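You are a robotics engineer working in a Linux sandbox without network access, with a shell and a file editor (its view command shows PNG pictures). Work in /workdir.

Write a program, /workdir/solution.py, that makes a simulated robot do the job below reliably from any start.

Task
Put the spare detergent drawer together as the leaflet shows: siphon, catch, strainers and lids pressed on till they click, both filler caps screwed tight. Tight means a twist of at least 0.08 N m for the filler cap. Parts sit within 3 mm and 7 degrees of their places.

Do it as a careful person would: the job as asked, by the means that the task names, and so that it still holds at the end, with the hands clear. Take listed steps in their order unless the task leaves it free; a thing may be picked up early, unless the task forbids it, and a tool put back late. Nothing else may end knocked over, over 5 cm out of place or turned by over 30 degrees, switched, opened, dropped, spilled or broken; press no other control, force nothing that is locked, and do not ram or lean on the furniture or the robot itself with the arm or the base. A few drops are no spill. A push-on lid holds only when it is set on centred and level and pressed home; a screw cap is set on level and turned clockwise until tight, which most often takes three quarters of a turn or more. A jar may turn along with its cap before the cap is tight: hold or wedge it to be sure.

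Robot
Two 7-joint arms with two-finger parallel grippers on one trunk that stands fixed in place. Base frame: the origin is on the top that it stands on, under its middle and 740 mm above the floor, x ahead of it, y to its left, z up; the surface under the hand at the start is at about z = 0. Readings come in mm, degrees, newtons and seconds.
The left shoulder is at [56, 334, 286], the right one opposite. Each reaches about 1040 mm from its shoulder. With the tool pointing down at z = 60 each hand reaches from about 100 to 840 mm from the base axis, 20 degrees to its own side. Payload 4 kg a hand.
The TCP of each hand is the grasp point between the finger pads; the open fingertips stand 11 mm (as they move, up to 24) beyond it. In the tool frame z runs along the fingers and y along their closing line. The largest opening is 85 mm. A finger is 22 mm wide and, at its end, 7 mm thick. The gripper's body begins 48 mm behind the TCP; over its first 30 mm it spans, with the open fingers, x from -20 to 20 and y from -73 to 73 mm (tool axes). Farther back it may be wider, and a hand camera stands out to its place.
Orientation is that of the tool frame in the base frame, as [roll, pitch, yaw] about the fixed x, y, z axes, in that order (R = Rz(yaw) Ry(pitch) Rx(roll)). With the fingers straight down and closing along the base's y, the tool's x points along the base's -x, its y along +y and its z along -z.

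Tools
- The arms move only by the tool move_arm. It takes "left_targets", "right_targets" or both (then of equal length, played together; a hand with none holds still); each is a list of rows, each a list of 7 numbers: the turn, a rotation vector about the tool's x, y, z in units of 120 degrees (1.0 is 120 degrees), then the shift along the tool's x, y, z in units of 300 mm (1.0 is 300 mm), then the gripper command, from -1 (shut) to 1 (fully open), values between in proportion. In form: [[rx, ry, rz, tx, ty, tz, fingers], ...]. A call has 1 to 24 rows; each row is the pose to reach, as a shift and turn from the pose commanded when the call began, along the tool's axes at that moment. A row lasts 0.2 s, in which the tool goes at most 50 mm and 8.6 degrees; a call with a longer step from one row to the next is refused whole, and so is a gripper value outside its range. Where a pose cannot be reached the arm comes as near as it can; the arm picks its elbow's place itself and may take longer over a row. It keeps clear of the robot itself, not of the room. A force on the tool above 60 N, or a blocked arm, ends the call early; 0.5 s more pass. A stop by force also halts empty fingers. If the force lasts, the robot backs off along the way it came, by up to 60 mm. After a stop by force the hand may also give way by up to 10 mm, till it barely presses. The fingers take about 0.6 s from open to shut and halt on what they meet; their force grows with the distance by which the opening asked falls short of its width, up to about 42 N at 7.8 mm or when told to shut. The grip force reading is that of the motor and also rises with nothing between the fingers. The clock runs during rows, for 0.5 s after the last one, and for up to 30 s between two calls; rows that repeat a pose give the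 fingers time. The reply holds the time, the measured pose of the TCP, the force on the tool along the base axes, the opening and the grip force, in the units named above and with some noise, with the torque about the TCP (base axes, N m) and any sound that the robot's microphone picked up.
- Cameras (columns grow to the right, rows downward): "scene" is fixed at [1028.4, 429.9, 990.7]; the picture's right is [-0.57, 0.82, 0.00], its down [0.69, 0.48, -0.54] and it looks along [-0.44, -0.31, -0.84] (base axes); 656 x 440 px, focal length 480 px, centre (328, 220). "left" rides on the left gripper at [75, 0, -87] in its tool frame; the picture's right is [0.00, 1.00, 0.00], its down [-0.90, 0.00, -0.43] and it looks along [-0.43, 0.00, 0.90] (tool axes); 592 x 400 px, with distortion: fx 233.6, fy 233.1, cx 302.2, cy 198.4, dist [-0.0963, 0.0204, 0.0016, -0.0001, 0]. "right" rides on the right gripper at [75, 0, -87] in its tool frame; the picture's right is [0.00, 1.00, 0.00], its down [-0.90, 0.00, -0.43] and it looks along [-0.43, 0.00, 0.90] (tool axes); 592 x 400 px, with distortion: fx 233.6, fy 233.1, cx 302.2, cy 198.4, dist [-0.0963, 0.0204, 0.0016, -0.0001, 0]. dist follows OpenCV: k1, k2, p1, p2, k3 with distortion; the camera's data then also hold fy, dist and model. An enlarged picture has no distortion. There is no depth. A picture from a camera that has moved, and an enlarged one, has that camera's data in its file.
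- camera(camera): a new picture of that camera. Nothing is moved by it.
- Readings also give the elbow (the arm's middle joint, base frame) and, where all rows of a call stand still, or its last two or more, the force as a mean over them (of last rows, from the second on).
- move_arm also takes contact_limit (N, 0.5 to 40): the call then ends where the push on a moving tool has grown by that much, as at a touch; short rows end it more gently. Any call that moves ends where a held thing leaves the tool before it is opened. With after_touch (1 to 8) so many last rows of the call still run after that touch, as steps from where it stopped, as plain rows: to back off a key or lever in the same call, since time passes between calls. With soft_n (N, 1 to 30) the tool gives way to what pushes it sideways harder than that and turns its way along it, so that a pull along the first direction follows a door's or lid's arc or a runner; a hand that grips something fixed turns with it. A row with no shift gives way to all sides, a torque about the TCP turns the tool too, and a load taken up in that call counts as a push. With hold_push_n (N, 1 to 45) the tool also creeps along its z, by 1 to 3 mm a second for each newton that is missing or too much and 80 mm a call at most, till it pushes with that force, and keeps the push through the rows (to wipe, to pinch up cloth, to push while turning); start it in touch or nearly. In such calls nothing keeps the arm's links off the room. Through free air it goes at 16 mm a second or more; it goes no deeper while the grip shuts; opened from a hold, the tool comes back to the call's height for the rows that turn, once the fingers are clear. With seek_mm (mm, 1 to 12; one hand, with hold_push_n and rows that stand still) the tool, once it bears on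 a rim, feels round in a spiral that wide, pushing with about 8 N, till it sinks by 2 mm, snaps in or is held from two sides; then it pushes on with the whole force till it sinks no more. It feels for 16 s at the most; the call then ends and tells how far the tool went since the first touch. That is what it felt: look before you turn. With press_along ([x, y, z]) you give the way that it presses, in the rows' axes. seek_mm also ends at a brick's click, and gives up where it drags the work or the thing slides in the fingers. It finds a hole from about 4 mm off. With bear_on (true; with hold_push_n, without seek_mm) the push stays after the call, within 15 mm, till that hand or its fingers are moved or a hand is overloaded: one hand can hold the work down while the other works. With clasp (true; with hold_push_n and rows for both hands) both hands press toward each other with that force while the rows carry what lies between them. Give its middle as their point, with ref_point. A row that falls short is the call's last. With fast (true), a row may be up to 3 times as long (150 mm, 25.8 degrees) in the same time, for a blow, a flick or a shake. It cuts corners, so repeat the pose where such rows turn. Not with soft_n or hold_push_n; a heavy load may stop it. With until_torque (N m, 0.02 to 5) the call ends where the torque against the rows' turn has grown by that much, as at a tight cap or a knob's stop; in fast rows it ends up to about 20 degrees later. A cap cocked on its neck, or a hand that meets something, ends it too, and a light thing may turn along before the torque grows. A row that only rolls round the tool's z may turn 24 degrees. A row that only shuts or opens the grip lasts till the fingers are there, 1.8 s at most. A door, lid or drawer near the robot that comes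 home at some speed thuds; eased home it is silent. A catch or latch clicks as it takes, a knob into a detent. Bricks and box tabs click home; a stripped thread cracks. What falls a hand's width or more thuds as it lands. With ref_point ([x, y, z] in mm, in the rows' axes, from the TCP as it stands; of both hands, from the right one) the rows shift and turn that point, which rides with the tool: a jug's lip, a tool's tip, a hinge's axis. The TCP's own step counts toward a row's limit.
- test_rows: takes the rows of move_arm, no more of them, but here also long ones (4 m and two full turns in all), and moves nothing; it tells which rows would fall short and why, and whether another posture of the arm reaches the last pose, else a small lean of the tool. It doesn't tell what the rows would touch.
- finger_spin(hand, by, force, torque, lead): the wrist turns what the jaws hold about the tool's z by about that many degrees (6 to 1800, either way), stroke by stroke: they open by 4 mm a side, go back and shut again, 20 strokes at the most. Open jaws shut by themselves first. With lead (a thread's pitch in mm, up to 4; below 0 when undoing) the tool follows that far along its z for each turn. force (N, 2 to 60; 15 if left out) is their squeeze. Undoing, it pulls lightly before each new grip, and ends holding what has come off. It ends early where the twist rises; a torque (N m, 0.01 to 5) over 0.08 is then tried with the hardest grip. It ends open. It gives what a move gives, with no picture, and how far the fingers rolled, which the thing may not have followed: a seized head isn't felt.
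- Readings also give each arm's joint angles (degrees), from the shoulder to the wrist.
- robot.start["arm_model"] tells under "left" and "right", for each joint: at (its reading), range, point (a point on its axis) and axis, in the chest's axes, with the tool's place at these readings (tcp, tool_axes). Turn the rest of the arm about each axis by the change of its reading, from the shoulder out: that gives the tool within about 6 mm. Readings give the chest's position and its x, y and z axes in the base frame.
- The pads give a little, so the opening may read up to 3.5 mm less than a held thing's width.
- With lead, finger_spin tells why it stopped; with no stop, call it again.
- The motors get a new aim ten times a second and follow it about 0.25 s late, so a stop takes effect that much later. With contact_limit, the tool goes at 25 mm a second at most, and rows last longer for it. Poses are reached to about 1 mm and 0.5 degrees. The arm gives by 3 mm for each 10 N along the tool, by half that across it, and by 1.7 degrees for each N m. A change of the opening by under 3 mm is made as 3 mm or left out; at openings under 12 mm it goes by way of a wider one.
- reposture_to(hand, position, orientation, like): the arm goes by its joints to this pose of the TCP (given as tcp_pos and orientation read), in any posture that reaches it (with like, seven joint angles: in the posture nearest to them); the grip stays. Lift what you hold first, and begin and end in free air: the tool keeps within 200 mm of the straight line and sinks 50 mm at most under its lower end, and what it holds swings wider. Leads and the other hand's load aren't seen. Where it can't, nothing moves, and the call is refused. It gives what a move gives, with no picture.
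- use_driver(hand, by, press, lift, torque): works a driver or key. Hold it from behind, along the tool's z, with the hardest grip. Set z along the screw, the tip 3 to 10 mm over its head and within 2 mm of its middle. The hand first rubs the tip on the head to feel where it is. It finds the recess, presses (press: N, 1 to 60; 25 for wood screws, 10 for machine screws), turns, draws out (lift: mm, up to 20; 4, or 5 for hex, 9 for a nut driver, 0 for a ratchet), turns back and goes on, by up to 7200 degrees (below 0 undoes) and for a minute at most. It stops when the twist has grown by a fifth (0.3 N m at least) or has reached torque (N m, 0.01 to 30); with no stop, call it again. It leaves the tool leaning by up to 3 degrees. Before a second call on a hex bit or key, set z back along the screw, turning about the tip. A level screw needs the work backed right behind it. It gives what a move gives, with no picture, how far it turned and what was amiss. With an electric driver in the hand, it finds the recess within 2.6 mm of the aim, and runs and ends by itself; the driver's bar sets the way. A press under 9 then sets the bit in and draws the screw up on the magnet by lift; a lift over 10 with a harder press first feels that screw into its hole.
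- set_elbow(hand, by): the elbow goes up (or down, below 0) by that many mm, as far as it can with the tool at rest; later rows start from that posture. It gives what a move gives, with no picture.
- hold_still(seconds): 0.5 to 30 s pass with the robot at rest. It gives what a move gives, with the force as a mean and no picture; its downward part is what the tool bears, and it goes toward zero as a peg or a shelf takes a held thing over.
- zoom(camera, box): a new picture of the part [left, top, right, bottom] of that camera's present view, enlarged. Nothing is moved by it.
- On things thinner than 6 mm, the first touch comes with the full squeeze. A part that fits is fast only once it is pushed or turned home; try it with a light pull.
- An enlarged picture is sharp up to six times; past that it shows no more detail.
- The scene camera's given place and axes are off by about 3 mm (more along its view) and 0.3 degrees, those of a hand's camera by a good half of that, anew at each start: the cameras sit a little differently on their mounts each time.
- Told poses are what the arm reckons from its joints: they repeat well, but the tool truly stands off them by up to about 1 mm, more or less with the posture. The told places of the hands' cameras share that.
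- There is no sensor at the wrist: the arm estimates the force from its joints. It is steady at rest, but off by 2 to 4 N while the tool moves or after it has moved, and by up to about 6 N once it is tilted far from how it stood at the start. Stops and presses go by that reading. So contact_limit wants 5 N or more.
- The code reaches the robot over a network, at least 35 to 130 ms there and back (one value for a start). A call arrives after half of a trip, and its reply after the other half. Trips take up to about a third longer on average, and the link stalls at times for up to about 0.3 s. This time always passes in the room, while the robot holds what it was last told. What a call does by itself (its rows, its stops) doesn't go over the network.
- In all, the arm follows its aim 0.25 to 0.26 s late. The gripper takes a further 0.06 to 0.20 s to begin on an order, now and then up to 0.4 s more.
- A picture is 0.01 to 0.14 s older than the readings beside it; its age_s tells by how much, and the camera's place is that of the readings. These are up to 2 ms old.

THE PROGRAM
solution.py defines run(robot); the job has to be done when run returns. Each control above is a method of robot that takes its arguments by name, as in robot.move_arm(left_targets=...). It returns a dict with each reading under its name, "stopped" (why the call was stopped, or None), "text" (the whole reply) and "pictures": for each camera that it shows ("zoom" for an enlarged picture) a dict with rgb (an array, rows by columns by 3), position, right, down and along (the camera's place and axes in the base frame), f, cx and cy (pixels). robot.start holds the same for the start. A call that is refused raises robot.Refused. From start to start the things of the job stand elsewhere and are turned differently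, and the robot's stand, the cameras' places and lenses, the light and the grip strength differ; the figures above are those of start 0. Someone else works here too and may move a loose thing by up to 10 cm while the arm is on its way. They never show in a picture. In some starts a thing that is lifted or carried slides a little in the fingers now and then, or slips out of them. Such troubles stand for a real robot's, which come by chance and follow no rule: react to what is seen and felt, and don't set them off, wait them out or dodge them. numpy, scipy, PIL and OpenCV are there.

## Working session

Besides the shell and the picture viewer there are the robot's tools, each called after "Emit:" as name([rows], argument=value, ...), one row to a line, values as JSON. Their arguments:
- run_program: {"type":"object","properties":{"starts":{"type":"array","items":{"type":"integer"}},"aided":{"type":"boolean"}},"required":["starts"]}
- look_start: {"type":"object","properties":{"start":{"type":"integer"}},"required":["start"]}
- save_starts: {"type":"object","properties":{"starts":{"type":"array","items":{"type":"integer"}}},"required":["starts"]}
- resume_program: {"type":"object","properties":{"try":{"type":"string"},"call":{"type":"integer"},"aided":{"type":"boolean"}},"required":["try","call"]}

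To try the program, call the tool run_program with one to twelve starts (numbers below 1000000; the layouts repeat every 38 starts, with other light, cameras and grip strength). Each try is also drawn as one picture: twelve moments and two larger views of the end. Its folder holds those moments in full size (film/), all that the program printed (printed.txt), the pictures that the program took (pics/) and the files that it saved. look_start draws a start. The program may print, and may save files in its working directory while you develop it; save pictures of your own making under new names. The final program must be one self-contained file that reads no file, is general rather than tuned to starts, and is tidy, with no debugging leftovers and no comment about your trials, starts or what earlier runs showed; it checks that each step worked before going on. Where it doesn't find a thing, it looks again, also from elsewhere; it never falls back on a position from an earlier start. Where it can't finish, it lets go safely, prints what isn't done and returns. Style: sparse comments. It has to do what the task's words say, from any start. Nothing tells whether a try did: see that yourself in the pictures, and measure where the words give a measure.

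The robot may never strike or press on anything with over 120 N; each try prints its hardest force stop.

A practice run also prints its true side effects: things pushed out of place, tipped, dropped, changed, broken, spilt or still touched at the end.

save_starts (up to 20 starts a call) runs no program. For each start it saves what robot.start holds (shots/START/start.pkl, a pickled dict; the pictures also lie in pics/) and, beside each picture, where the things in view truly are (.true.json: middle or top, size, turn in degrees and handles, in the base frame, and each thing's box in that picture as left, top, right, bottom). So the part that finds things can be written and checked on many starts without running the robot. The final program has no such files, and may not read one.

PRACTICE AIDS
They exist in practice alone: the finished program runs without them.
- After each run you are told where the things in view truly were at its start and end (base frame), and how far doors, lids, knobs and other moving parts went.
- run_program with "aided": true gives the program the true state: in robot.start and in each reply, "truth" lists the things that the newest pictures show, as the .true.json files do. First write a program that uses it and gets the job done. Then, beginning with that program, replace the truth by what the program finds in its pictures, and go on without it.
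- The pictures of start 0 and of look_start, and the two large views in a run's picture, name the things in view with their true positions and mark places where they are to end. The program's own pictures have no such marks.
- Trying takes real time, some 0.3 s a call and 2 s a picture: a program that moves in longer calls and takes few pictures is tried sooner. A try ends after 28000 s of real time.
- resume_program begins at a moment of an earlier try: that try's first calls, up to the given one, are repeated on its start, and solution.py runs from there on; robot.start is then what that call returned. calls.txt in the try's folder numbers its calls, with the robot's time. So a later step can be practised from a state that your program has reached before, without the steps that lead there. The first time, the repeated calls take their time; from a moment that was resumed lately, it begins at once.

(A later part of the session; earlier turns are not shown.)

```bash
cd /workdir && cat src/f_plan.py src/g_search.py
```

```text
# ---------------------------------------------------------------- free space and routes

TRAVEL = 98.0  # height that clears every part
SWIVELS = np.array([-50.0, -30, -15, 0, 15, 30, 50])


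def lowest(boxes):
    return -boxes.beyond(-Z[None])[:, 0]


class Room:
    """What is known to stand in the way."""

    def __init__(self, hands, leaflet, things):
        self.hands, self.leaflet, self.things = hands, leaflet, things
        self.clutter, self.table = [], [hand.arm.shoulder[:2] for hand in hands]
        lean = turn(Y, -13.8)
        mast = [block((-118, 68), 58, (78, 102)), block((-230, -50), 160, (720, 920)),
                Solid(block(38, 38, (0, 680)).points @ lean.T + (-12, 0, 95), axes=lean)]
        self.mast = Shape(mast + [lathe([(110, 0), (110, 80)])], step=200)
        self.fixtures = Boxes(*zip(*(solid.box for solid in mast))) + balls([(0, 0, z) for z in (10, 35, 60)], 53)
        for hand in hands:
            column = [np.r_[hand.arm.shoulder[:2], z] for z in range(10, 240, 30)]
            self.fixtures += balls(column + [hand.arm.shoulder], [50] * len(column) + [70])
        self.floor_plan = np.empty((0, 2))
        for hand in hands:
            self.widen(hand.arm.shoulder[None], 110)
            self.widen(hand.body(hand.q).poses[0, :, :3, 3], 75)

    def widen(self, points, radius):
        """Walls lie outside the convex outline of all that stands in the room."""
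        discs = (points[:, None, :2] + circle(2 * radius, 0, sides=12)[:, :2]).reshape(-1, 2)
        hull = ConvexHull(np.r_[self.floor_plan, discs])
        self.floor_plan = hull.points[hull.vertices]
        self.outward, self.extent = np.c_[hull.equations[:, :2], np.zeros(len(hull.equations))], -hull.equations[:, 2]

    def take_in(self, thing):
        """A thing that lies on the table shows that there is table, and room round it."""
        if thing is self.leaflet:
            self.widen(apply(thing.T, thing.shape.corners), 1)
        else:
            self.widen(thing.middle[None], 90 if thing.last_seen is not None else 130)
            self.table.append(thing.middle[:2])

    def wall_gap(self, boxes, bold=True):
        """The gap to that outline; if bold, it lies farther out on the side from which the leaflet is read."""
        leeway = 130 * (1 - self.outward @ self.leaflet.T[:3, 1]) if bold and self.leaflet.known else 0
        return (self.extent + leeway - boxes.beyond(self.outward)).min(1)

    def tall(self):
        return self.fixtures + self.leaflet.shape.boxes.at(self.leaflet.T, 6) if self.leaflet.known else self.fixtures

    def obstacles(self, without=None, clutter=True):
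        standing = [t for t in self.things if t.known and t is not without and t.base not in self.hands]
        return sum([t.shape.boxes.at(t.T) for t in standing] + self.clutter * clutter, self.tall())

    def screens(self, without=()):
        """The shapes and poses of what may hide a thing from a camera."""
        known = [t for t in self.things + [self.leaflet] if t.known and t not in without]
        return [(t.shape, t.T) for t in known] + [(self.mast, np.eye(4))]

    def gap(self, hand, q, fixed):
        body = hand.body(q)
        return np.minimum.reduce([body.gap(fixed), self.wall_gap(body) + 15, lowest(body) - 70])

    def other_arm(self, hand, margin):
        body = hand.other.body(hand.other.q)
        return Boxes(body.poses[0], body.half, body.margin + margin)

    def postures(self, hand, tools, ends=None):
        """Cost and joint angles of the best posture for each tool pose, from which its end can be reached."""
        arm, count = hand.arm, len(tools)
        swivel = np.tile(SWIVELS, count)
        cost, q = 0.012 * np.abs(swivel), None
        for T in (tools,) if ends is None else (ends, tools):
            last, q = q, arm.postures(np.repeat(T, len(SWIVELS), 0), swivel)
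            room = np.minimum(arm.room(q), np.minimum(q[:, 3], np.abs(q[:, 5])) - 6)
            cost += np.where(room < 4, np.inf, 0.004 * np.maximum(22 - room, 0) ** 2)
            cost[np.abs(q - (q if last is None else last))[:, 3:].max(1) > 60] = np.inf
            live = np.flatnonzero(np.isfinite(cost))
            if len(live):
                links = arm.links(q[live])[0]
                gap = np.minimum.reduce([links.gap(self.tall()), self.wall_gap(links), lowest(links) - 80])
                cost[live] += np.where(gap < 0, np.inf, 0.03 * (20 - gap))
                cost[live] -= 0.03 * np.minimum(self.wall_gap(links, False), 0)
        cost += 0.004 * np.abs(q - hand.q).max(1)
        best = cost.reshape(count, -1).argmin(1) + len(SWIVELS) * np.arange(count)
        return cost[best], q[best]

    def route(self, hand, goal):
        """Postures to pass through on the way to the goal, or None: a lazy search over via points."""
        arm, fixed = hand.arm, self.obstacles() + self.other_arm(hand, 15)
        ends = np.array([hand.q, goal])
        end_gaps, end_tools = self.gap(hand, ends, fixed), arm.forward(ends)[2]
        if end_gaps[1] < -3:
            return None
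        random = np.random.default_rng(0)
        raised = [arm.follow(ends, shifted(end_tools, height * Z), 6)[0] for height in (60, 150, 280)]
        between = ends[0] + random.uniform(size=(150, 1)) * (ends[1] - ends[0])
        between += random.normal(size=(150, 7)) * (20, 15, 15, 20, 20, 20, 15) - (0, 10, 0, 15, 0, 0, 0)
        vias = np.vstack(raised + [ends * (1, 0, 1, 0.8, 1, 1, 1), between])
        nodes = np.r_[ends, vias[(arm.room(vias) > 5) & (self.gap(hand, vias, fixed) > 14)][:45]]
        lengths = np.abs(nodes[:, None] - nodes).max(-1) + 20
        checked = set()

        def is_clear(a, b):
            path = nodes[a] + np.linspace(0, 1, int(lengths[a, b] / 1.5))[:, None] * (nodes[b] - nodes[a])
            away = np.linalg.norm(arm.forward(path)[2][:, None, :3, 3] - end_tools[:, :3, 3], axis=-1)
            return (self.gap(hand, path, fixed) > np.minimum(14, (end_gaps - 2 + 0.15 * away).min(1))).all()

        while len(checked) < 200:
            before, chain = dijkstra(lengths, indices=0, return_predecessors=True)[1], [1]
            if before[1] < 0:
                break
            while chain[0]:
                chain.insert(0, before[chain[0]])
            for a, b in zip(chain, chain[1:]):
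                if (a, b) not in checked:
                    checked.add((a, b))
                    if not is_clear(a, b):
                        lengths[a, b] = lengths[b, a] = 0
                        break
            else:
                return nodes[chain[1:]]
        return None

    def refuges(self, hand, avoid):
        """High postures of a hand that keep well away from some boxes, the nearest first."""
        random = np.random.default_rng(0)
        upright = random.uniform((-170, -20, 0, 20, 0, 50, 0), (170, 20, 0, 100, 0, 100, 0), (1500, 7))
        q = hand.q + random.uniform(size=upright.shape) ** 0.7 * (upright - hand.q) * (1, 1, 1, 1, 1, 1, 0)
        q = q[hand.arm.room(q) > 10]
        q = q[(self.gap(hand, q, self.tall()) > 14) & (lowest(hand.body(q)) > 200)]
        gap = hand.body(q).gap(avoid, 120.0)
        cost = np.abs(q - hand.q).max(1) - 1.2 * gap
        return q[gap > 25][np.argsort(cost[gap > 25])]


# ---------------------------------------------------------------- choosing grasps

class Offers:
    """For each grasp of a thing at a pose: what it costs a hand, over all symmetric turns of the thing."""

    def __init__(self, room, hand, thing, T, grasps, tilt_cost=0.025, most_tilt=61):
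        turns = T @ thing.kind.symmetries
        tools = turns[:, None] @ grasps.poses
        tilt = np.degrees(np.arccos(np.clip(-tools[..., 2, 2], -1, 1)))
        cost, rise = np.where(tilt < most_tilt, tilt_cost * tilt, np.inf), np.zeros(tilt.shape)
        obstacles, slack = room.obstacles(thing), 0 if grasps is thing.kind.grasps else 2.5
        foot = lowest(thing.shape.boxes.at(turns)).max()
        for width in np.unique(grasps.widths):
            live = np.nonzero(np.isfinite(cost) & (grasps.widths == width))
            if len(live[0]):
                gripper = gripper_boxes(width).at(tools[live])
                low = lowest(gripper)
                gap = np.minimum(gripper.gap(obstacles), room.wall_gap(gripper) + 4 * slack)
                cost[live] += np.where(np.minimum(gap, low - 0.2) < -slack, np.inf, 1.5 * np.exp(-gap.clip(-3) / 2.5))
                rise[live] = TRAVEL - np.minimum(low, foot)
        live, self.q = np.nonzero(np.isfinite(cost)), np.zeros(cost.shape + (7,))
        if len(live[0]):
            extra, self.q[live] = room.postures(hand, shifted(tools[live], rise[live][:, None] * Z), tools[live])
            cost[live] += extra
        best = cost.argmin(0), np.arange(len(grasps.poses))
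        self.hand, self.grasps, self.cost = hand, grasps, cost[best]
        self.turn, self.rise, self.q = thing.kind.symmetries[best[0]], rise[best], self.q[best]


class Leg:
    """The next stretch of a part's way: which hand and grasp, and where it goes from there."""

    def __init__(self, cost, take, index, give=None, target=None, meeting=None):
        self.cost, self.take, self.index, self.give = cost, take, index, give
        self.target, self.meeting = target, meeting


class Planner:
    """Finds a way to a part's seat: straight, by way of the other hand, or by way of the table."""

    HANDOVER, RELAY = 7.0, 12.0

    def __init__(self, room, part, failures=0):
        self.room, self.part = room, part
        self.whims = np.random.default_rng(failures).uniform(0, min(failures, 4) * 1.5, len(part.kind.grasps.costs))
        self.seats = {hand: self.at_seat(hand, part.kind.grasps) for hand in room.hands}

    def at_seat(self, hand, grasps):
        return Offers(self.room, hand, self.part, self.part.home, grasps, 0.08, 10 if self.part.joint == 'screw' else 55)

    def at_rest(self, T):
        offers = [Offers(self.room, hand, self.part, T, self.part.kind.grasps) for hand in self.room.hands]
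        for offer in offers:
            offer.cost = offer.cost + offer.grasps.costs + self.whims
        return offers

    def in_hand(self, hand):
        """The grasp that a hand truly has, as an offer."""
        grasps = Grasps([(inverse(self.part.local), int(round(hand.opening)), 0.0)])
        return [types.SimpleNamespace(hand=hand, grasps=grasps, cost=np.zeros(1))]

    def next_leg(self, by_table=False):
        part = self.part
        takes = self.in_hand(part.base) if part.base in self.room.hands else self.at_rest(part.T)
        if not any(np.isfinite(take.cost).any() for take in takes):
            raise Trouble(f'neither hand can take the {part.name} where it lies')
        best = self.onward(takes, True)
        least = min(take.cost.min() for take in takes)
        if by_table:
            best = min(filter(None, self.relays(takes)), key=lambda leg: leg.cost, default=best)
        elif best is None or best.cost > least + self.RELAY + 8:
            best = min(filter(None, [best, *self.relays(takes)]), key=lambda leg: leg.cost, default=None)
        if best is None:
            best = min(filter(None, self.relays(takes, True)), key=lambda leg: leg.cost, default=None)
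        if best is None:
            raise Trouble(f'there is no way to bring the {part.name} to its place')
        return best

    def onward(self, takes, with_meeting):
        """The best leg that goes straight to the seat or into the other hand."""
        legs = []
        for take in takes:
            own = take.grasps is not self.part.kind.grasps
            give = self.at_seat(take.hand, take.grasps) if own else self.seats[take.hand]
            cost = take.cost + give.cost + 0.5 * take.grasps.costs
            legs.append(Leg(cost.min(), take, cost.argmin(), give))
        best = min(legs, key=lambda leg: leg.cost)
        pairs = sorted((pair for take in takes for pair in self.pairs(take)), key=lambda pair: pair[0])
        for cost, take, index, grasp, width in pairs[:10]:
            if cost >= best.cost:
                break
            meeting = self.meeting(take, index, grasp, width) if with_meeting else True
            if meeting:
                return Leg(cost, take, index, meeting=meeting)
        return best if np.isfinite(best.cost) else None

    def pairs(self, take):
        """Grasps for the two hands that leave each other room."""
        seat, turns = self.seats[take.hand.other], self.part.kind.symmetries
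        turns = turns[::max(1, len(turns) // 4)]
        second = seat.cost + 1.5 * seat.grasps.costs + self.whims
        for j in np.argsort(second)[:8]:
            for i in np.argsort(take.cost)[:24]:
                if np.isfinite(take.cost[i] + second[j]):
                    grasps, width = turns @ seat.grasps.poses[j], seat.grasps.widths[j]
                    fixed = gripper_boxes(take.grasps.widths[i]).at(take.grasps.poses[i])
                    gap = gripper_boxes(width).at(grasps).gap(fixed)
                    for k in np.flatnonzero(gap > 1.5):
                        cost = self.HANDOVER + take.cost[i] + second[j] + 3 * np.exp(-gap[k] / 4)
                        yield cost, take, i, grasps[k], width

    def meeting(self, take, index, grasp, width):
        """Postures in which the second hand can come to its grasp on the part that the first one holds."""
        room, first, second = self.room, take.hand, take.hand.other
        own = take.grasps.poses[index]
        turns = Rotation.random(2500, random_state=0).as_matrix()
        turns = turns[((turns @ own[:3, 2])[:, 2] < -0.1) & ((turns @ grasp[:3, 2])[:, 2] < -0.1)]
        if not len(turns):
            return None
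        held = np.tile(np.eye(4), (len(turns), 1, 1))
        held[:, :3, :3] = turns
        held[:, :3, 3] = np.random.default_rng(0).uniform((170, -180, 150), (460, 180, 300), (len(turns), 3))
        giving, taking = held @ own, held @ grasp
        cost_a, qa = room.postures(first, giving, giving @ pose(p=-70 * Z))
        cost_b, qb = room.postures(second, taking @ pose(p=-70 * Z), taking)
        cost, obstacles = cost_a + cost_b + 0.01 * held[:, 2, 3], room.obstacles(self.part)
        for k in np.argsort(cost)[:60]:
            a = gripper_boxes(take.grasps.widths[index]).at(giving[k]) + self.part.shape.boxes.at(held[k])
            b = gripper_boxes(width).at(taking[k])
            links_a, links_b = first.arm.links(qa[k])[0], second.arm.links(qb[k])[0]
            apart = min(links_b.gap(Boxes(links_a.poses[0], links_a.half, links_a.margin) + a), links_a.gap(b))
            if np.isfinite(cost[k]) and min(apart, (a + b).gap(obstacles), lowest(a + b) - 85, room.wall_gap(a + b)) > 15:
                return types.SimpleNamespace(giving=giving[k], first=qa[k], second=qb[k], grasp=grasp, width=width)
        return None

    def relays(self, takes, any_way=False):
        """Legs that set the part down on a free spot from which it is easier to go on."""
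        room, part = self.room, self.part
        footprint = Delaunay(np.array(room.table))
        spots = np.array(list(itertools.product(range(120, 640, 20), range(-440, 441, 20), [0])), float)
        spots = spots[footprint.find_simplex(spots[:, :2]) >= 0]
        space = balls(spots[:, None] + 20 * Z, 0).gap(room.obstacles(part), 150.0) - part.shape.reach
        far = np.max([np.linalg.norm(spots - hand.arm.shoulder * (1, 1, 0), axis=1) for hand in room.hands], 0)
        worth = np.where(space > -0.5 * part.shape.reach, np.minimum(space, 70) - 0.4 * np.maximum(far - 480, 0), -np.inf)
        lying = min(part.kind.rests, key=lambda rest: np.abs(rest[2, :3] @ part.kind.symmetries[:, :3, :3]
                                                             - part.T[2, :3]).sum(1).min())
        for _ in range(3):
            spot = spots[worth.argmax()]
            worth[np.linalg.norm(spots - spot, axis=1) < 110] = -np.inf
            for rest in (lying, *(r for r in part.kind.rests if r is not lying and (r[2, 2] > 0.99 or any_way))):
                for yaw in range(0, 360 // part.kind.turns if rest[2, 2] > 0.99 else 360, 60):
                    T = pose(turn(Z, yaw), spot) @ rest
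                    if part.shape.boxes.at(T).gap(room.obstacles(part))[0] > 12:
                        yield self.relay(takes, T)

    def relay(self, takes, T):
        legs = []
        for take in takes:
            give = Offers(self.room, take.hand, self.part, T, take.grasps)
            cost = take.cost + give.cost + self.RELAY
            legs.append(Leg(cost.min(), take, cost.argmin(), give, T))
        leg = min(legs, key=lambda leg: leg.cost)
        rest = self.onward(self.at_rest(T), False) if np.isfinite(leg.cost) else None
        if rest:
            leg.cost += rest.cost
            return leg
        return None


# ---------------------------------------------------------------- spotting things by their colour

SIGHT = 750.0  # mm within which a hand's camera is trusted to find a part


def table_grid(step, x=(-160, 1100), y=(-1100, 1100)):
    return np.stack(np.meshgrid(np.arange(*x, step), np.arange(*y, step), 0.0), -1).reshape(-1, 3)


def table_balance(view):
    """The gains that make the table grey 100; it is colder than the pale things on it."""
    spots = table_grid(10, (100, 560), (-450, 450))
    colours = view.colours(view.project(spots[view.sees(spots)])[0], 1.5)
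    a, b = chroma(colours)
    plain = np.hypot(a - np.median(a), b - np.median(b)) < 0.2
    low, high = np.percentile((a - b)[plain], (10, 45))
    return 100 / np.median(colours[plain & (a - b >= low) & (a - b <= high)], 0)


def probes(shape, eye, depth, count=28):
    """Pairs of points just inside and just outside a shape's outline."""
    at, _, out, length, rim = shape.edges_from(eye)
    pairs = at[:, None] + out[:, None] * [[-depth], [depth]]
    covered = shape.hides(eye, (2 * pairs - eye).reshape(-1, 3), slack=0).reshape(-1, 2)
    run = np.cumsum(length * (rim & covered[:, 0] & ~covered[:, 1]) + 1e-9)
    return pairs[np.searchsorted(run, (np.arange(count) + 0.5) / count * run[-1])]


def probe_depth(kind):
    return max(3.0, kind.shape.reach / 14)


@functools.cache
def probe_table(kind, way):
    """The probes of a thing that lies in one of its ways, for all slopes and bearings of the line of sight."""
    rest, shape = kind.rests[way], kind.coloured
    eyes = [[shape.middle + 700 * rest[:3, :3].T @ turn(Z, bearing) @ turn(Y, slope) @ Z
             for bearing in range(10, 370, 20)] for slope in range(7, 75, 15)]
    return apply(rest, [[probes(shape, eye, probe_depth(kind)) for eye in row] for row in eyes]).astype(np.float32)


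def sample(image, pixels):
    flat = np.asarray(pixels, np.float32).reshape(-1, 2)
    rows = np.resize(flat, (len(flat) // 1000 + 1, 1000, 2))
    return cv2.remap(image, rows, None, cv2.INTER_LINEAR, borderValue=np.nan).ravel()[:len(flat)].reshape(pixels.shape[:-1])


def clearness(likeness, needed):
    """How evenly the pairs of probes have the colour inside and not outside; hidden probes are NaN."""
    worth = np.clip(3 * (likeness[..., 0] - likeness[..., 1]), 0, 1)
    count = np.isfinite(worth).sum(-1)
    mean, square = (np.nansum(worth ** k, -1) / np.maximum(count, 1) for k in (1, 2))
    return (mean - 0.5 * np.sqrt(np.maximum(square - mean ** 2, 0))) * np.clip(count / needed, 0, 1) ** 1.5


def uncovered(view, others):
    """The pixels that show the table or things not yet known."""
    pixels = np.stack(np.meshgrid(*(np.arange(1, n, 3) for n in view.size)), -1)
    seen = view.sees(view.on_level(pixels.reshape(-1, 2), 2), others).reshape(pixels.shape[:2])
    seen = cv2.resize(seen.astype(np.uint8), view.size, interpolation=cv2.INTER_NEAREST)
    return cv2.erode(seen, np.ones((3, 3))) > 0


def colour_map(kind, view, mask):
    """How much each pixel has a kind's colour, and the same averaged over the kind's size."""
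    size = kind.shape.reach * view.f / view.eye[2]
    likeness = kind.tint(cv2.GaussianBlur(view.rgb, (0, 0), 0.22 * probe_depth(kind)))
    if kind.tint is white:
        levels = np.clip(np.where(mask, likeness, 0) * 100 + 100, 0, 255).astype(np.uint8)
        likeness -= cv2.medianBlur(levels, 2 * min(int(1.5 * size), 100) + 1) / np.float32(100) - 1
    likeness = np.clip(likeness, 0, 1)
    return np.where(mask, likeness, np.nan), cv2.GaussianBlur(np.minimum(likeness, 0.4) * mask, (0, 0), 0.4 * size)


def sightings(kind, views, masks, ways=1, most=8):
    """Poses on the table at which the views show a kind's colour in its outline, the clearest first."""
    depth, reach = probe_depth(kind), kind.shape.reach
    maps = [colour_map(kind, view, mask) for view, mask in zip(views, masks)]
    spots = table_grid(1.3 * depth)
    spots = spots[np.min([np.linalg.norm(spots - view.eye, axis=1) for view in views], 0) < SIGHT + reach]
    middles = spots + apply(kind.rests[0], kind.shape.middle)
    mass = np.nansum([sample(blobs, view.project(middles)[0]) for view, (_, blobs) in zip(views, maps)], 0)
    spots = spots[np.argsort(-mass)[:np.clip((mass > 0.04).sum(), 1, 5000)]].astype(np.float32)
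    found = []
    for way, rest in enumerate(kind.rests[:ways]):
        period = 360 / kind.turns if abs(rest[2, 2]) > 0.99 else 360
        yaws = np.linspace(0, period, 1 if period < 20 else int(period * reach / (80 * depth)), endpoint=False)
        sights = [unit(view.eye - spots - apply(rest, kind.shape.middle)) for view in views]
        scores = []
        for yaw in yaws:
            samples = []
            for view, sight, (likeness, _) in zip(views, sights, maps):
                slope = np.minimum(np.degrees(np.arccos(sight[:, 2])) // 15, 4).astype(int)
                bearing = ((np.degrees(np.arctan2(sight[:, 1], sight[:, 0])) - yaw) // 20 % 18).astype(int)
                pairs = probe_table(kind, way)[slope, bearing].reshape(len(spots), -1, 3) @ turn(Z, -yaw)
                samples.append(sample(likeness, view.project(pairs + spots[:, None])[0]))
            scores.append(clearness(np.concatenate(samples, 1).reshape(len(spots), -1, 2), 10 + 10 * len(views)))
        scores = np.array(scores)
        for _ in range(most):
            k, i = np.unravel_index(scores.argmax(), scores.shape)
            if scores[k, i] < 0.2:
                break
            found.append((scores[k, i], pose(turn(Z, yaws[k]), spots[i]) @ rest))
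            alike = np.abs((yaws - yaws[k] + period / 2) % period - period / 2) < 45
            close = np.linalg.norm(spots - spots[i], axis=1) < reach
            scores[close & (alike[:, None] | (scores < 0.6 * scores[k, i]))] = 0
    return [T for _, T in sorted(found, key=lambda pair: -pair[0])[:most]]


def stands_out(kind, T, views, others):
    """How clearly the views show a kind's colour within its outline at a pose."""
    samples = []
    for view in views:
        pairs = apply(T, probes(kind.coloured, apply(inverse(T), view.eye), 0.7 * probe_depth(kind), 40))
        pixels = view.project(pairs)[0]
        seen = view.sees(pairs[:, 0], others) & view.sees(view.on_level(pixels[:, 1], pairs[:, 1, 2].min() - 1), others)
        samples.append(np.where(seen[:, None], kind.tint(view.colours(pixels, 1.5)), np.nan))
    return clearness(np.concatenate(samples), 10 + 12 * len(views))
```

```bash
cd /workdir && cat src/h_sight.py
```

```text
# ---------------------------------------------------------------- getting about

class Motion:
    def __init__(self, robot):
        self.robot = robot
        self.hands = left, right = Hand(robot, 'left'), Hand(robot, 'right')
        left.other, right.other = right, left
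        self.leaflet, self.tray, self.block, self.parts = the_things()
        self.things = [self.tray, self.block] + self.parts
        self.room = Room(self.hands, self.leaflet, self.things)

    def rise(self, hand, height=TRAVEL):
        lift = height - lowest(hand.boxes().at(hand.T))[0]
        if lift > 2:
            hand.move(shifted(hand.aim, lift * Z))

    def travel(self, hand, T, q, then=None):
        """Go through free air to a tool pose; the other arm makes way for it and for the pose that follows."""
        q = hand.arm.follow(q, T, 6)[0]
        if np.abs(q - hand.q).max() < 6 and hand.is_at(T, 25):
            return hand.move(T)
        ends = q if then is None else np.r_[q, hand.arm.follow(q, then, 6)[0]]
        meeting = hand.other.load is not None
        free = meeting or hand.body(ends).gap(self.room.other_arm(hand, 25)).min() > 15
        way = self.room.route(hand, q[0]) if free else None
        if way is None and not meeting:
            self.make_way(hand.other, hand.body(np.r_[np.linspace(hand.q, q[0], 4)[1:3], ends]).flat())
            way = self.room.route(hand, q[0])
        if way is None:
            raise Trouble(f'the {hand.name} hand has no free way')
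        for posture in way:
            hand.swing(posture)

    def make_way(self, hand, avoid):
        for refuge in self.room.refuges(hand, avoid)[:5]:
            way = self.room.route(hand, refuge)
            if way is not None:
                for posture in way:
                    hand.swing(posture)
                return


# ---------------------------------------------------------------- finding and measuring

def levelled(T):
    return pose(turn(Z, np.degrees(np.arctan2(T[1, 0], T[0, 0]))), np.r_[T[:2, 3], 0])


def around(shape, T, margin):
    return apply(T, shape.middle + CORNERS * ((shape.high - shape.low) / 2 + margin))


class Sight(Motion):
    LIKELY, SURE = 0.2, 0.4  # the worth of a sighting that counts, and of those that settle where a thing is

    def measure(self, thing, views, prior, start=None, **options):
        """Fit a thing's shape to some views, the other known things being in the way."""
        start = thing.T if start is None else start
        found = fit(thing.shape, start, views, prior, thing.kind.tint, self.room.screens([thing]), **options)
        if thing.kind.turns > 4:
            middle = apply(found.T, thing.shape.middle)
            R = aligned(start[:3, 2], found.T[:3, 2]) @ start[:3, :3]
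            found.T = pose(R, middle - R @ thing.shape.middle)
        return found

    def identify(self, thing, views, start, doubt=1.3, **options):
        """Measure a thing that lies near a pose, and rate the result by edges and colour."""
        shift = doubt * probe_depth(thing.kind)
        prior = spread((shift, shift, 0.2), (0.2, 0.2, 50 * shift / thing.shape.reach))
        found = self.measure(thing, views, prior, start, **options)
        found.worth = found.score * stands_out(thing.kind, found.T, views, self.room.screens([thing]))
        return found

    def calibrate(self, hand):
        """Find how the camera sits on its mount from where it sees the open finger pads."""
        pads = pad_shape(85)
        views = [hand.look(apply(hand.T, solid.points * (1.3, 1, 1) + 3 * s * Y))
                 for solid, s in zip(pads.solids, (1, -1))]
        links = Shape([block(30, (44 * s, 63 * s), (-50, -28)) for s in (1, -1)], step=20)
        for view in views:
            view.blockers = [(links, hand.T)]
        found = fit(pads, hand.T, views, spread(1.5, 0.1))
        hand.calibrated = found.score > 0.6
        if hand.calibrated:
            hand.mount = inverse(views[0].told) @ hand.T @ inverse(found.T) @ views[0].T

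    def overview(self):
        """Whole pictures from all three cameras."""
        height, width = self.robot.start['pictures']['scene']['rgb'].shape[:2]
        picture = self.robot.zoom(camera='scene', box=[0, 0, width, height])['pictures']['zoom']
        arms = [piece for hand in self.hands for piece in hand.blockers()]
        scene = View(picture, blockers=arms, balance=table_balance(View(picture, blockers=arms)))
        return [hand.look() for hand in self.hands] + [scene]

    def find_large(self):
        views = self.overview()
        for thing in (self.leaflet, self.tray):
            if not thing.known:
                masks = [uncovered(view, self.room.screens()) for view in views]
                fits = [self.identify(thing, views, T, wobble=3.0) for T in sightings(thing.kind, views, masks, most=12)]
                best = max(fits, key=lambda found: found.worth, default=None)
                if best is None or best.worth < self.LIKELY:
                    return
                thing.put(best.T)
                thing.trust = 1.0
                self.room.take_in(thing)

    def scan(self, hand, whole, things, ways=1):
        """Find things in a hand's view, the large ones first; those that were known are found anew or lost."""
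        close_up = functools.cache(lambda x, y, z, size: hand.look(np.array([x, y, z]) + CORNERS * (size, size, 20)))
        for group in ([t for t in things if t.shape.reach > 60], [t for t in things if t.shape.reach <= 60]):
            former = [(thing, thing.T, thing.trust) for thing in group if thing.known]
            guesses = [(thing, twisted(T, np.r_[0, 0, 0, 0, 0, angle], thing.middle))
                       for thing, T, _ in former for angle in (0, np.pi)]
            for thing in group:
                thing.forget()
            mask = uncovered(whole, self.room.screens()) if group else None
            for kind, thing in {thing.kind: thing for thing in group}.items():
                guesses += [(thing, T) for T in sightings(kind, [whole], [mask], ways)]
            fits = []
            for thing, T in guesses:
                centre = np.round(apply(T, thing.shape.middle) / 20) * 20
                view = close_up(*centre, 50 if thing.shape.reach <= 60 else 110)
                fits.append((self.identify(thing, [view], T), thing.kind))
            for found, kind in sorted(fits, key=lambda pair: -pair[0].worth):
                thing = next((t for t in group if t.kind is kind and not t.known), None)
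                overlap = -kind.shape.boxes.at(found.T).gap(self.room.obstacles(clutter=False))[0]
                if thing and found.worth > self.LIKELY and overlap < 8:
                    thing.put(found.T)
                    thing.trust = found.worth + sum(trust for old, T, trust in former if old.kind is kind
                                                    and np.linalg.norm(apply(T, kind.shape.middle) - thing.middle) < 8)
                    self.room.take_in(thing)

    def lookout(self, spots, weights, heights):
        """The free hand, tool pose and posture that bring most of some weighted spots into view."""
        room, random, choices = self.room, np.random.default_rng(int(weights.sum() * 1e3)), []
        for hand in (hand for hand in self.hands if hand.load is None):
            count = 400
            tools = np.tile(np.eye(4), (count, 1, 1))
            tools[:, :3, :3] = Rotation.from_euler('xyz', random.uniform((160, -20, 0), (200, 20, 360), (count, 3)),
                                                   degrees=True).as_matrix()
            tools[:, :2, 3] = spots[random.choice(len(spots), count, p=weights / weights.sum()), :2]
            tools[:, :3, 3] += np.c_[random.normal(0, 150, (count, 2)), random.uniform(*heights, count)]
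            gripper = hand.boxes().at(tools)
            cost, q = room.postures(hand, tools)
            cost[np.minimum(gripper.gap(room.tall()), room.wall_gap(gripper, False)) < 18] = np.inf
            view, screens = View(hand.lens), room.screens()
            for k in np.flatnonzero(cost < 4)[:25]:
                view.T, view.blockers = tools[k] @ CAMERA, hand.blockers(q[k])
                gain = weights @ self.in_sight(view, spots, screens)
                choices.append((gain / (8 + cost[k] + np.abs(q[k] - hand.q).max() / 25), hand, tools[k], q[k]))
        if not choices:
            raise Trouble('there is no place to look from')
        return max(choices, key=lambda choice: choice[0])[1:]

    def in_sight(self, view, spots, screens):
        """How well a view shows each spot, from 0 to 1."""
        seen = view.sees(spots, screens) & view.inside(view.project(spots)[0], 25)
        return seen * np.clip((SIGHT - np.linalg.norm(spots - view.eye, axis=1)) / 250, 0, 1)

    def search(self, wanted, centre, radius, heights, ways=1, views=()):
        """Look from one new place after another until the wanted things are found; returns the views."""
        spots, views = table_grid(40) + 10 * Z, list(views)
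        weights = 1 / (1 + (np.linalg.norm(spots - centre, axis=1) / radius) ** 4)
        weights *= np.min([np.linalg.norm(spots - hand.arm.shoulder, axis=1) for hand in self.hands], 0) < 1050
        for attempt in range(16):
            if all(thing.trust > self.SURE for thing in wanted):
                break
            screens = self.room.screens()
            unseen = weights * np.prod([1 - 0.8 * self.in_sight(view, spots, screens) for view in views], 0)
            unseen *= 1 if any(not thing.known for thing in wanted) else 0.01
            for thing in (t for t in wanted if t.known and t.trust <= self.SURE):
                unseen += 2 * (np.linalg.norm((spots - thing.middle)[:, :2], axis=1) < thing.shape.reach + 40)
            hand, T, q = self.lookout(spots, unseen * (1 + 1e-3 * attempt), heights)
            try:
                self.travel(hand, T, q)
            except Trouble:
                continue
            views.append(self.look_round(hand, ways if attempt < 8 else 9))
        if not all(thing.known for thing in wanted):
            raise Trouble('not found: ' + ', '.join(thing.name for thing in wanted if not thing.known))
        return views

    def look_round(self, hand, ways=1):
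        if not hand.calibrated and hand.opening > 84:
            self.calibrate(hand)
        if not self.tray.known:
            self.find_large()
        view = hand.look()
        if self.tray.known:
            doubtful = [t for t in self.things if t.known and t.trust <= self.SURE and t.base is None
                        and self.in_sight(view, around(t.shape, t.T, 0), self.room.screens([t])).mean() > 0.3]
            self.scan(hand, view, [t for t in self.things if not t.known] + doubtful, ways)
        return view

    def survey(self):
        """Find everything on the table."""
        for hand in self.hands:
            hand.set_fingers(85)
            hand.feel(shifted(hand.T, max(420 - hand.T[2, 3], 0) * Z))
            hand.balance = table_balance(hand.look())
        views = [self.look_round(hand) for hand in self.hands]
        centre = self.tray.middle if self.tray.known else np.mean([hand.T[:3, 3] for hand in self.hands], 0) * (1, 1, 0)
        for view in self.search([self.tray] + self.parts, centre, 450, (330, 440), views=views):
            self.note_clutter(view)
        for a, b in itertools.combinations(self.parts, 2):
            if a.kind is b.kind and (a.middle - b.middle) @ (a.place - b.place)[:3, 3] < 0:
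                a.local, b.local = b.local, a.local

    def note_clutter(self, view):
        """Keep clear of whatever else is brightly coloured; wood and floor tiles are not."""
        spots = table_grid(25) + 20 * Z
        spots = spots[self.in_sight(view, spots, ()) > 0]
        pixels = view.project(spots)[0]
        mask = cv2.erode(uncovered(view, self.room.screens()).astype(np.float32), np.ones((13, 13)))
        gaudy = (chroma(view.colours(pixels, 2.5))[1] > 0.25) & (sample(mask, pixels) > 0.5)
        gaudy &= balls(spots[:, None], 0).gap(self.room.obstacles(), 40.0) > 25
        if gaudy.any():
            self.room.clutter.append(balls(spots[gaudy], 24))

    def check_load(self, hand):
        """See how the held part sits in the fingers: as it was taken, unless it has clearly slid."""
        part, axes = hand.load, hand.T[:3, :3]
        views, start = [hand.look(around(part.shape, part.T, 10))], hand.T @ part.gripped
        firm = spread((1.2, 0.3, 0.15), (0.5, 1.2, 0.5), axes @ np.c_[np.cross(Y, part.sure), Y, part.sure])
        found = self.measure(part, views, firm, start)
        fall = unit(-Z + axes[:, 1] * axes[2, 1])
        for doubt, good in ((1, 0.85), (3, 0.5)):
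            if found.score < good:
                prior = np.c_[spread((doubt, 0.3, doubt), (1, 8 * doubt, 1), axes), np.r_[4 * fall, 0, 0, 0]]
                slid = self.measure(part, views, prior, start)
                if slid.score > found.score + 0.12:
                    found, part.gripped = slid, inverse(hand.T) @ slid.T
        if found.score < 0.3:
            raise Trouble(f'the {part.name} does not sit in the fingers as it should')
        part.put(found.T, hand)

    def check_drawer(self, hand, part):
        """Measure the drawer as far as it is built, and then what the part goes on."""
        tray, parent, mouth = self.tray, part.parent, part.home[:3, 3] + part.entry * Z
        views = [hand.look(mouth + CORNERS * (size, size, 10)) for size in (110, 45)]
        built = [t for t in self.things if t.fast or t is tray]
        drawer = Shape.joined([(t.shape, (inverse(tray.T) @ t.T)[:3, 3]) for t in built])
        screens, best = self.room.screens(built), Fit(tray.T)
        for shift, swing in ((1.5, 0.7), (8, 5)):
            prior = spread((shift, shift, 0.5), (0.15, 0.15, swing))
            found = fit(drawer, levelled(tray.T), views, prior, white if len(built) < 4 else None, screens)
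            best = found if found.score > best.score + 0.05 else best
            if best.score > 0.55:
                break
        if best.score < 0.35:
            views, prior = self.overview(), spread((12, 12, 0), (0, 0, 8))
            starts = [shifted(tray.T, step) for step in table_grid(35, (-105, 106), (-105, 106))]
            fits = [fit(drawer, levelled(T), views, prior, None, screens, wobble=3.0) for T in starts]
            tray.put(max(fits, key=lambda found: found.score).T)
            raise Trouble('the drawer is not where it was')
        tray.put(best.T)
        if parent is not tray:
            found = self.measure(parent, views, spread((0.5, 0.5, 0.1), (0, 0, 0.2)))
            if found.score > 0.5:
                tray.put(found.T @ inverse(parent.T) @ tray.T)
```

```bash
cd /workdir && cat src/i_job.py dev/e9.py dev/spy.py
```

```text
# ---------------------------------------------------------------- the job

class Job(Sight):
    def close_on(self, hand, part, width, sure=Z):
        """Grip a part whose place is known best along the tool's direction sure."""
        hand.grip(0)
        if not width - 4 < hand.opening < width + 2.5:
            closed = hand.opening
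            hand.grip(max(closed, width) + 2 * PLAY)
            raise Trouble(f'the fingers closed to {closed:.0f} mm on the {part.name}')
        part.put(part.T, hand)
        hand.load, hand.held_width = part, hand.opening
        part.gripped, part.sure, part.mishaps = part.local, unit(sure * (1, 0, 1)), 0

    def let_go(self, hand, base=None):
        part, hand.load = hand.load, None
        if part.base is hand:
            part.put(part.T, base)
        hand.grip(hand.opening + 2 * PLAY)

    def free_height(self, hand, tool, top):
        """How far above a tool pose the hand and its load are still well clear of everything."""
        heights = np.arange(0, top, 3.0)
        boxes = hand.boxes().at(shifted(np.tile(tool, (len(heights), 1, 1)), heights[:, None] * Z))
        near = (boxes.gap(self.room.obstacles()) < 6) | (lowest(boxes) < 10)
        return heights[near].max(initial=0) + 3

    def take(self, part, leg):
        """Pick a part up; if it lies otherwise than planned for, only note how it lies."""
        take, i = leg.take, leg.index
        hand, width, rise = take.hand, take.grasps.widths[i], take.rise[i]
        planned = part.T @ take.turn[i]

        def lying():
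            turns = part.T @ part.kind.symmetries
            return turns[angle_between(turns, planned).argmin()]

        def tool(height=0.0):
            return shifted(lying() @ take.grasps.poses[i], height * Z)

        self.travel(hand, tool(rise), take.q[i], tool())
        hand.grip(width + 2 * PLAY)
        self.scan(hand, hand.look(), [part])
        if not part.known or not hand.is_at(tool(rise), 10):
            return
        hand.move(tool(rise))
        hand.move(tool(self.free_height(hand, tool(), rise)), 20)
        found = self.identify(part, [hand.look(around(part.shape, part.T, 12))], part.T, 0.6)
        if found.worth < 0.15:
            raise Trouble(f'the {part.name} is no longer where it was')
        part.put(found.T)
        hand.move(tool(hand.aim[2, 3] - tool()[2, 3]))
        hand.move(tool(), contact_limit=12)
        self.close_on(hand, part, width, hand.T[2, :3])
        self.rise(hand)
        self.check_load(hand)

    def hand_over(self, part, meeting):
        first, second = part.base, part.base.other

        def tool(distance):
            return part.T @ meeting.grasp @ pose(p=-distance * Z)

        self.travel(first, meeting.giving, meeting.first)
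        self.check_load(first)
        self.travel(second, tool(70), meeting.second)
        second.grip(meeting.width + 2 * PLAY)
        start = second.aim
        try:
            for distance in (70, 28):
                if distance < 70:
                    second.move(tool(distance), 20)
                found = self.measure(part, [second.look(around(part.shape, part.T, 8))], spread(1.2, 0.7))
                if found.score < 0.35:
                    raise Trouble(f'the {second.name} hand does not see the {part.name}')
                part.put(found.T, first)
            second.move(tool(0), contact_limit=10)
            self.close_on(second, part, meeting.width)
        except Trouble:
            second.feel(start, 20)
            raise
        self.let_go(first)
        first.move(first.aim @ pose(p=-70 * Z), 20)
        self.check_load(second)

    def set_down(self, part, leg):
        hand, give = part.base, leg.give

        def tool(height=0.0):
            return shifted(leg.target @ give.turn[0] @ inverse(part.local), height * Z)

        self.travel(hand, tool(give.rise[0]), give.q[0], tool())
        hand.move(tool(self.free_height(hand, tool(), give.rise[0]) + 10), 20)
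        hand.feel(tool(-4), 3, contact_limit=6)
        self.let_go(hand)
        part.put(leg.target)
        self.rise(hand)

    def feel_in(self, hand, part, tool):
        """Dip the part at likely spots round its reckoned seat until it gets past the rim."""
        seat, ahead = part.home[:3, :3], hand.T[:3, 0] * (1, 1, 0)
        random = np.random.default_rng(0)
        guesses = random.normal(size=(600, 2)) * 0.7 + random.normal(size=(600, 1)) * 0.8 * (unit(ahead) @ seat)[:2]
        guesses[0], chances = 0, np.ones(len(guesses))
        nearness = np.exp(-(((guesses[:, None] - guesses) / part.play) ** 2).sum(-1) / 2)
        for attempt in range(12):
            spot = seat[:, :2] @ guesses[(nearness @ chances).argmax() if attempt else 0]
            hand.move(shifted(tool(part.entry + 2.5), spot), 6)
            hand.feel(shifted(tool(part.entry - 4), spot), 1.2, contact_limit=6)
            if part.offset[2] < part.entry - 3:
                return
            chances *= 1 - 0.9 * np.exp(-(((guesses - part.offset[:2]) / part.play) ** 4).sum(-1))
        raise Trouble(f'the {part.name} does not go into its place')

    def press(self, hand, clicks):
        """Push harder and harder until there is a click."""
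        for force in (15, 25, 35, 45):
            if hand.clicks == clicks:
                hand.push(force)
        hand.push(1, 5)
        return hand.clicks > clicks

    def is_tight(self, hand):
        """Grip the cap, pin the drawer to the table through it and feel whether the cap resists turning."""
        hand.grip(0)
        hand.push(15, 5)
        start = hand.moment[2]
        for _ in range(6):
            hand.push(15, 3, 2)
            if hand.moment[2] - start > 0.35:
                break
        tight = hand.moment[2] - start > 0.35
        hand.push(1, 4, -2)
        return tight

    def screw(self, hand, part):
        self.let_go(hand, part.parent)
        for _ in range(7):
            reply = hand.call('finger_spin', hand=hand.name, by=180, torque=0.06, lead=3)
            hand.set_fingers(hand.opening)
            self.check_drawer(hand, part)
            if reply['stopped']:
                tight = self.is_tight(hand)
                hand.grip(hand.opening + 2 * PLAY)
                if tight:
                    return
        raise Trouble(f'the {part.name} does not get tight')

    def insert(self, part, give):
        """Put a held part in its place; if things stand otherwise than planned for, only note how."""
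        hand, rise = part.base, give.rise[0]

        def tool(height=0.0):
            return shifted(part.home @ give.turn[0], height * Z) @ inverse(part.local)

        if part.joint == 'screw':
            sweep = hand.boxes().at(tool() @ part.kind.symmetries[::2]).flat()
            if sweep.gap(self.room.other_arm(hand, 20))[0] < 0:
                self.make_way(hand.other, sweep)
        self.travel(hand, tool(rise), give.q[0], tool())
        for close in (False, True):
            if close:
                hand.move(tool(rise))
                hand.move(tool(self.free_height(hand, tool(), rise)), 20)
            before = tool()
            self.check_load(hand)
            self.check_drawer(hand, part)
            if np.linalg.norm((tool() - before)[:3, 3]) > 12 or angle_between(tool(), before) > 8:
                return self.rise(hand)
        clicks = hand.clicks
        self.feel_in(hand, part, tool)
        hand.feel(shifted(hand.aim, -(part.offset[2] + 1) * Z), 4, contact_limit=8)
        if part.joint == 'screw':
            self.screw(hand, part)
        else:
            if part.joint == 'click':
                clicked = self.press(hand, clicks)
            elif part.offset[2] > 2:
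                hand.push(12)
                hand.push(1, 5)
            if part.offset[2] > 3.5:
                raise Trouble(f'the {part.name} sticks on its way in')
            self.let_go(hand, part.parent)
        self.rise(hand, 130)
        self.check_drawer(hand, part)
        found = self.measure(part, [hand.look(around(part.shape, part.home, 10))], spread((0.7, 0.7, 2), 1),
                             part.home @ give.turn[0])
        part.put(part.home, part.parent)
        part.fast = True

    def recover(self, part):
        """After a step has gone wrong: see who still holds what, and get the hands clear."""
        for hand in self.hands:
            if hand.load:
                hand.feel(hand.aim, stay=3)
                if hand.opening < hand.held_width - 5:
                    hand.load = None
                    if part.base is hand:
                        part.forget()
        part.mishaps += 1
        for hand in self.hands:
            self.rise(hand)

    def bring(self, part):
        """Take the steps that get a part into its place, and others where they fail."""
        failures = 0
        for _ in range(40):
            if part.fast:
                return
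            try:
                if not part.known:
                    self.search([part], part.last_seen * (1, 1, 0), 130, (200, 330), 9)
                held = part.base in self.hands
                leg = Planner(self.room, part, failures).next_leg(held and part.mishaps > 1)
                if not held:
                    self.take(part, leg)
                elif leg.meeting:
                    self.hand_over(part, leg.meeting)
                elif leg.target is not None:
                    self.set_down(part, leg)
                else:
                    self.insert(part, leg.give)
            except Trouble:
                failures += 1
                if failures > 8:
                    raise
                self.recover(part)
        raise Trouble(f'the {part.name} does not get to its place')
def run(robot):
    job=Job(robot)
    try:
        job.survey()
        for p in job.parts: job.bring(p)
        log('ALL DONE')
    except Exception: log(traceback.format_exc()[-700:])
    log('cpu',time.process_time())
import time,pickle,os,traceback,sys,base64
np.set_printoptions(precision=1,suppress=True,linewidth=200)
_LOG=open('log.txt','w'); _N=[0]; _T=[0.]; _TRUTH={}; _CALLS=[0]; _VERB=[0]
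def log(*a): print(f'{_T[0]:6.1f}',*a,file=_LOG,flush=True)
def _draw(view,items,others=()):
    im=(255*(np.clip(view.rgb,0,255)/255)**.7).astype(np.uint8)[:,:,::-1].copy()
    for shape,T in items:
        at,al,out,ln,rim=shape.edges_from(apply(inverse(T),view.eye)); at=apply(T,at)
        if not len(at): continue
        s=view.sees(at,others); px=view.project(at[s])[0]
        for (u,v),r in zip(px,rim[s]): cv2.circle(im,(int(u*16),int(v*16)),12,(0,0,255) if r else (0,255,255),-1,cv2.LINE_AA,4)
    return im
_fit=fit
def fit(shape,start,views,prior,tint=None,others=(),*a,**k):
    F=_fit(shape,start,views,prior,tint,others,*a,**k)
    fr=sys._getframe(1); th=fr.f_locals.get('thing'); up=fr.f_back if fr.f_code.co_name=='measure' else fr
    while up.f_code.co_name.startswith('<'): up=up.f_back
    who=up.f_code.co_name
    if who in _QUIET: return F
    _N[0]+=1; d=apply(F.T,shape.middle)-apply(start,shape.middle)
    log(f'   fit{_N[0]} {who} {th.name[:14] if th else ""} s={F.score:.2f} n={F.seen:.0f} d={d} r={Rotation.from_matrix(F.T[:3,:3]@start[:3,:3].T).as_rotvec(degrees=True)}'.replace('  ',' ').replace('[ ','['))
    cv2.imwrite(f'fit{_N[0]:03d}.jpg',np.hstack([_draw(v,[(shape,F.T)],others)[:399] for v in views[:2]]))
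    return F
_QUIET=("identify",)
_ident=Sight.identify
def identify(self,thing,views,start,*a,**k):
    F=_ident(self,thing,views,start,*a,**k)
    if sys._getframe(1).f_code.co_name=='take':
        _N[0]+=1; log(f'   fit{_N[0]} low s={F.score:.2f} w={F.worth:.2f} d={apply(F.T,thing.shape.middle)-thing.middle}'); cv2.imwrite(f'fit{_N[0]:03d}.jpg',_draw(views[0],[(thing.shape,F.T)]))
    return F
Sight.identify=identify
_scan=Sight.scan
def scan(self,hand,whole,things,*a):
    old={t:(t.T,t.trust,t.middle) for t in things if t.known}; _scan(self,hand,whole,things,*a)
    log('   scan',hand.name,*[t.name[:11]+(':LOST' if not t.known else f':{t.trust:.2f}' if t not in old else f':{t.trust-old[t][1]:+.2f} d={t.middle-old[t][2]} a={angle_between(old[t][0]@t.kind.symmetries,t.T).min():.0f}') for t in things if t.known or t in old])
Sight.scan=scan
_KEYS={'stopped','text','time','chest position','chest axes','pictures','truth'}
class Spy:
    def __init__(self,robot): self._r=robot; self.start=robot.start; self.Refused=robot.Refused
    def __getattr__(self,name):
        f=getattr(self._r,name)
        def g(**k):
            try: r=f(**k)
            except self.Refused as e: log('  REFUSED',name,str(e)[:200]); raise
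            _CALLS[0]+=1; _T[0]=r.get('time',_T[0])
            extra={a:b for a,b in r.items() if a not in _KEYS and not a.startswith(('left','right','stopped'))}
            if name not in('zoom','camera') and (r['stopped'] and 'by as much as was asked' not in r['stopped'] or extra): log(f'  #{_CALLS[0]}',name,str(r['stopped'] or '')[:110].replace('the force on the tool changed by as much as was asked','TOUCH').split('; the comm')[0],extra or '')
            for t in r.get('truth',[]): _TRUTH.setdefault(t['name'],{})[0]=t
            return r
        return g
_init=Job.__init__
def _ji(self,robot): _init(self,Spy(robot))
Job.__init__=_ji
_call=Hand.call
def call(self,tool,aim=None,**k):
    r=_call(self,tool,aim,**k)
    opt={a:b for a,b in k.items() if a in('contact_limit','hold_push_n','seek_mm','until_torque','by','torque','soft_n')}
    if opt and (self.load or 'hold_push_n' in opt):
        log(f'  #{_CALLS[0]}',*[f'{a[:4]}={b}' for a,b in opt.items()],'off',self.load.offset if self.load else self.T[:3,3],'F',self.force,'M',r[self.name+'_moment'],'o',self.opening)
    return r
Hand.call=call
def _all(job): return [job.leaflet]+job.things+list(job.hands)
def dump(job):
    A=_all(job)
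    def enc(v):
        return ('@',A.index(v)) if isinstance(v,(Thing,Hand)) else ('B',v.poses,v.half,np.array(v.margin)) if isinstance(v,Boxes) else [enc(x) for x in v] if isinstance(v,list) else v
    skip=('seat','entry','play','kind','shape','robot','arm','lens','hands','things','parts','room','fixtures','mast')
    st=[{k:enc(v) for k,v in vars(o).items() if k not in skip} for o in A+[job.room,job]]
    s={k:v for k,v in job.robot.start.items() if k not in('pictures','truth')}
    s['pictures']={c:{k:(v.shape if k=='rgb' else v) for k,v in p.items()} for c,p in job.robot.start['pictures'].items()}
    pickle.dump((st,s,_CALLS[0]),open(f'state{_CALLS[0]:04d}.pkl','wb'))
def restore(robot,blob):
    st,s,_CALLS[0]=pickle.loads(base64.b64decode(blob))
    for p in s['pictures'].values(): p['rgb']=np.zeros(p['rgb'],np.uint8)
    robot.start=s; job=Job(robot); A=_all(job)
    def dec(v):
        if isinstance(v,tuple) and len(v) and isinstance(v[0],str): return A[v[1]] if v[0]=='@' else Boxes(*v[1:]) if v[0]=='B' else v
        return [dec(x) for x in v] if isinstance(v,list) else v
    for o,d in zip(A+[job.room,job],st): vars(o).update({k:dec(v) for k,v in d.items() if k not in('seat','entry','play')})
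    return job
def _wrap(name,save):
    f=getattr(Job,name)
    def g(self,*a,**k):
        if save: dump(self)
        log(f'#{_CALLS[0]}',name,*[x.name for x in a if hasattr(x,'name')],*[f'cost {x.cost:.0f} {x.take.hand.name}' for x in a if isinstance(x,Leg)]); return f(self,*a,**k)
    setattr(Job,name,g)
for _n in('is_tight','take','hand_over','set_down','insert','make_way','shift_tray','press','screw','search','recover','survey','inspect'):
    if hasattr(Job,_n): _wrap(_n,_n not in('make_way','is_tight','press','screw'))
_ti=Trouble.__init__
def _tr(self,*a): log('  TROUBLE',*a); Exception.__init__(self,*a)
Trouble.__init__=_tr
```

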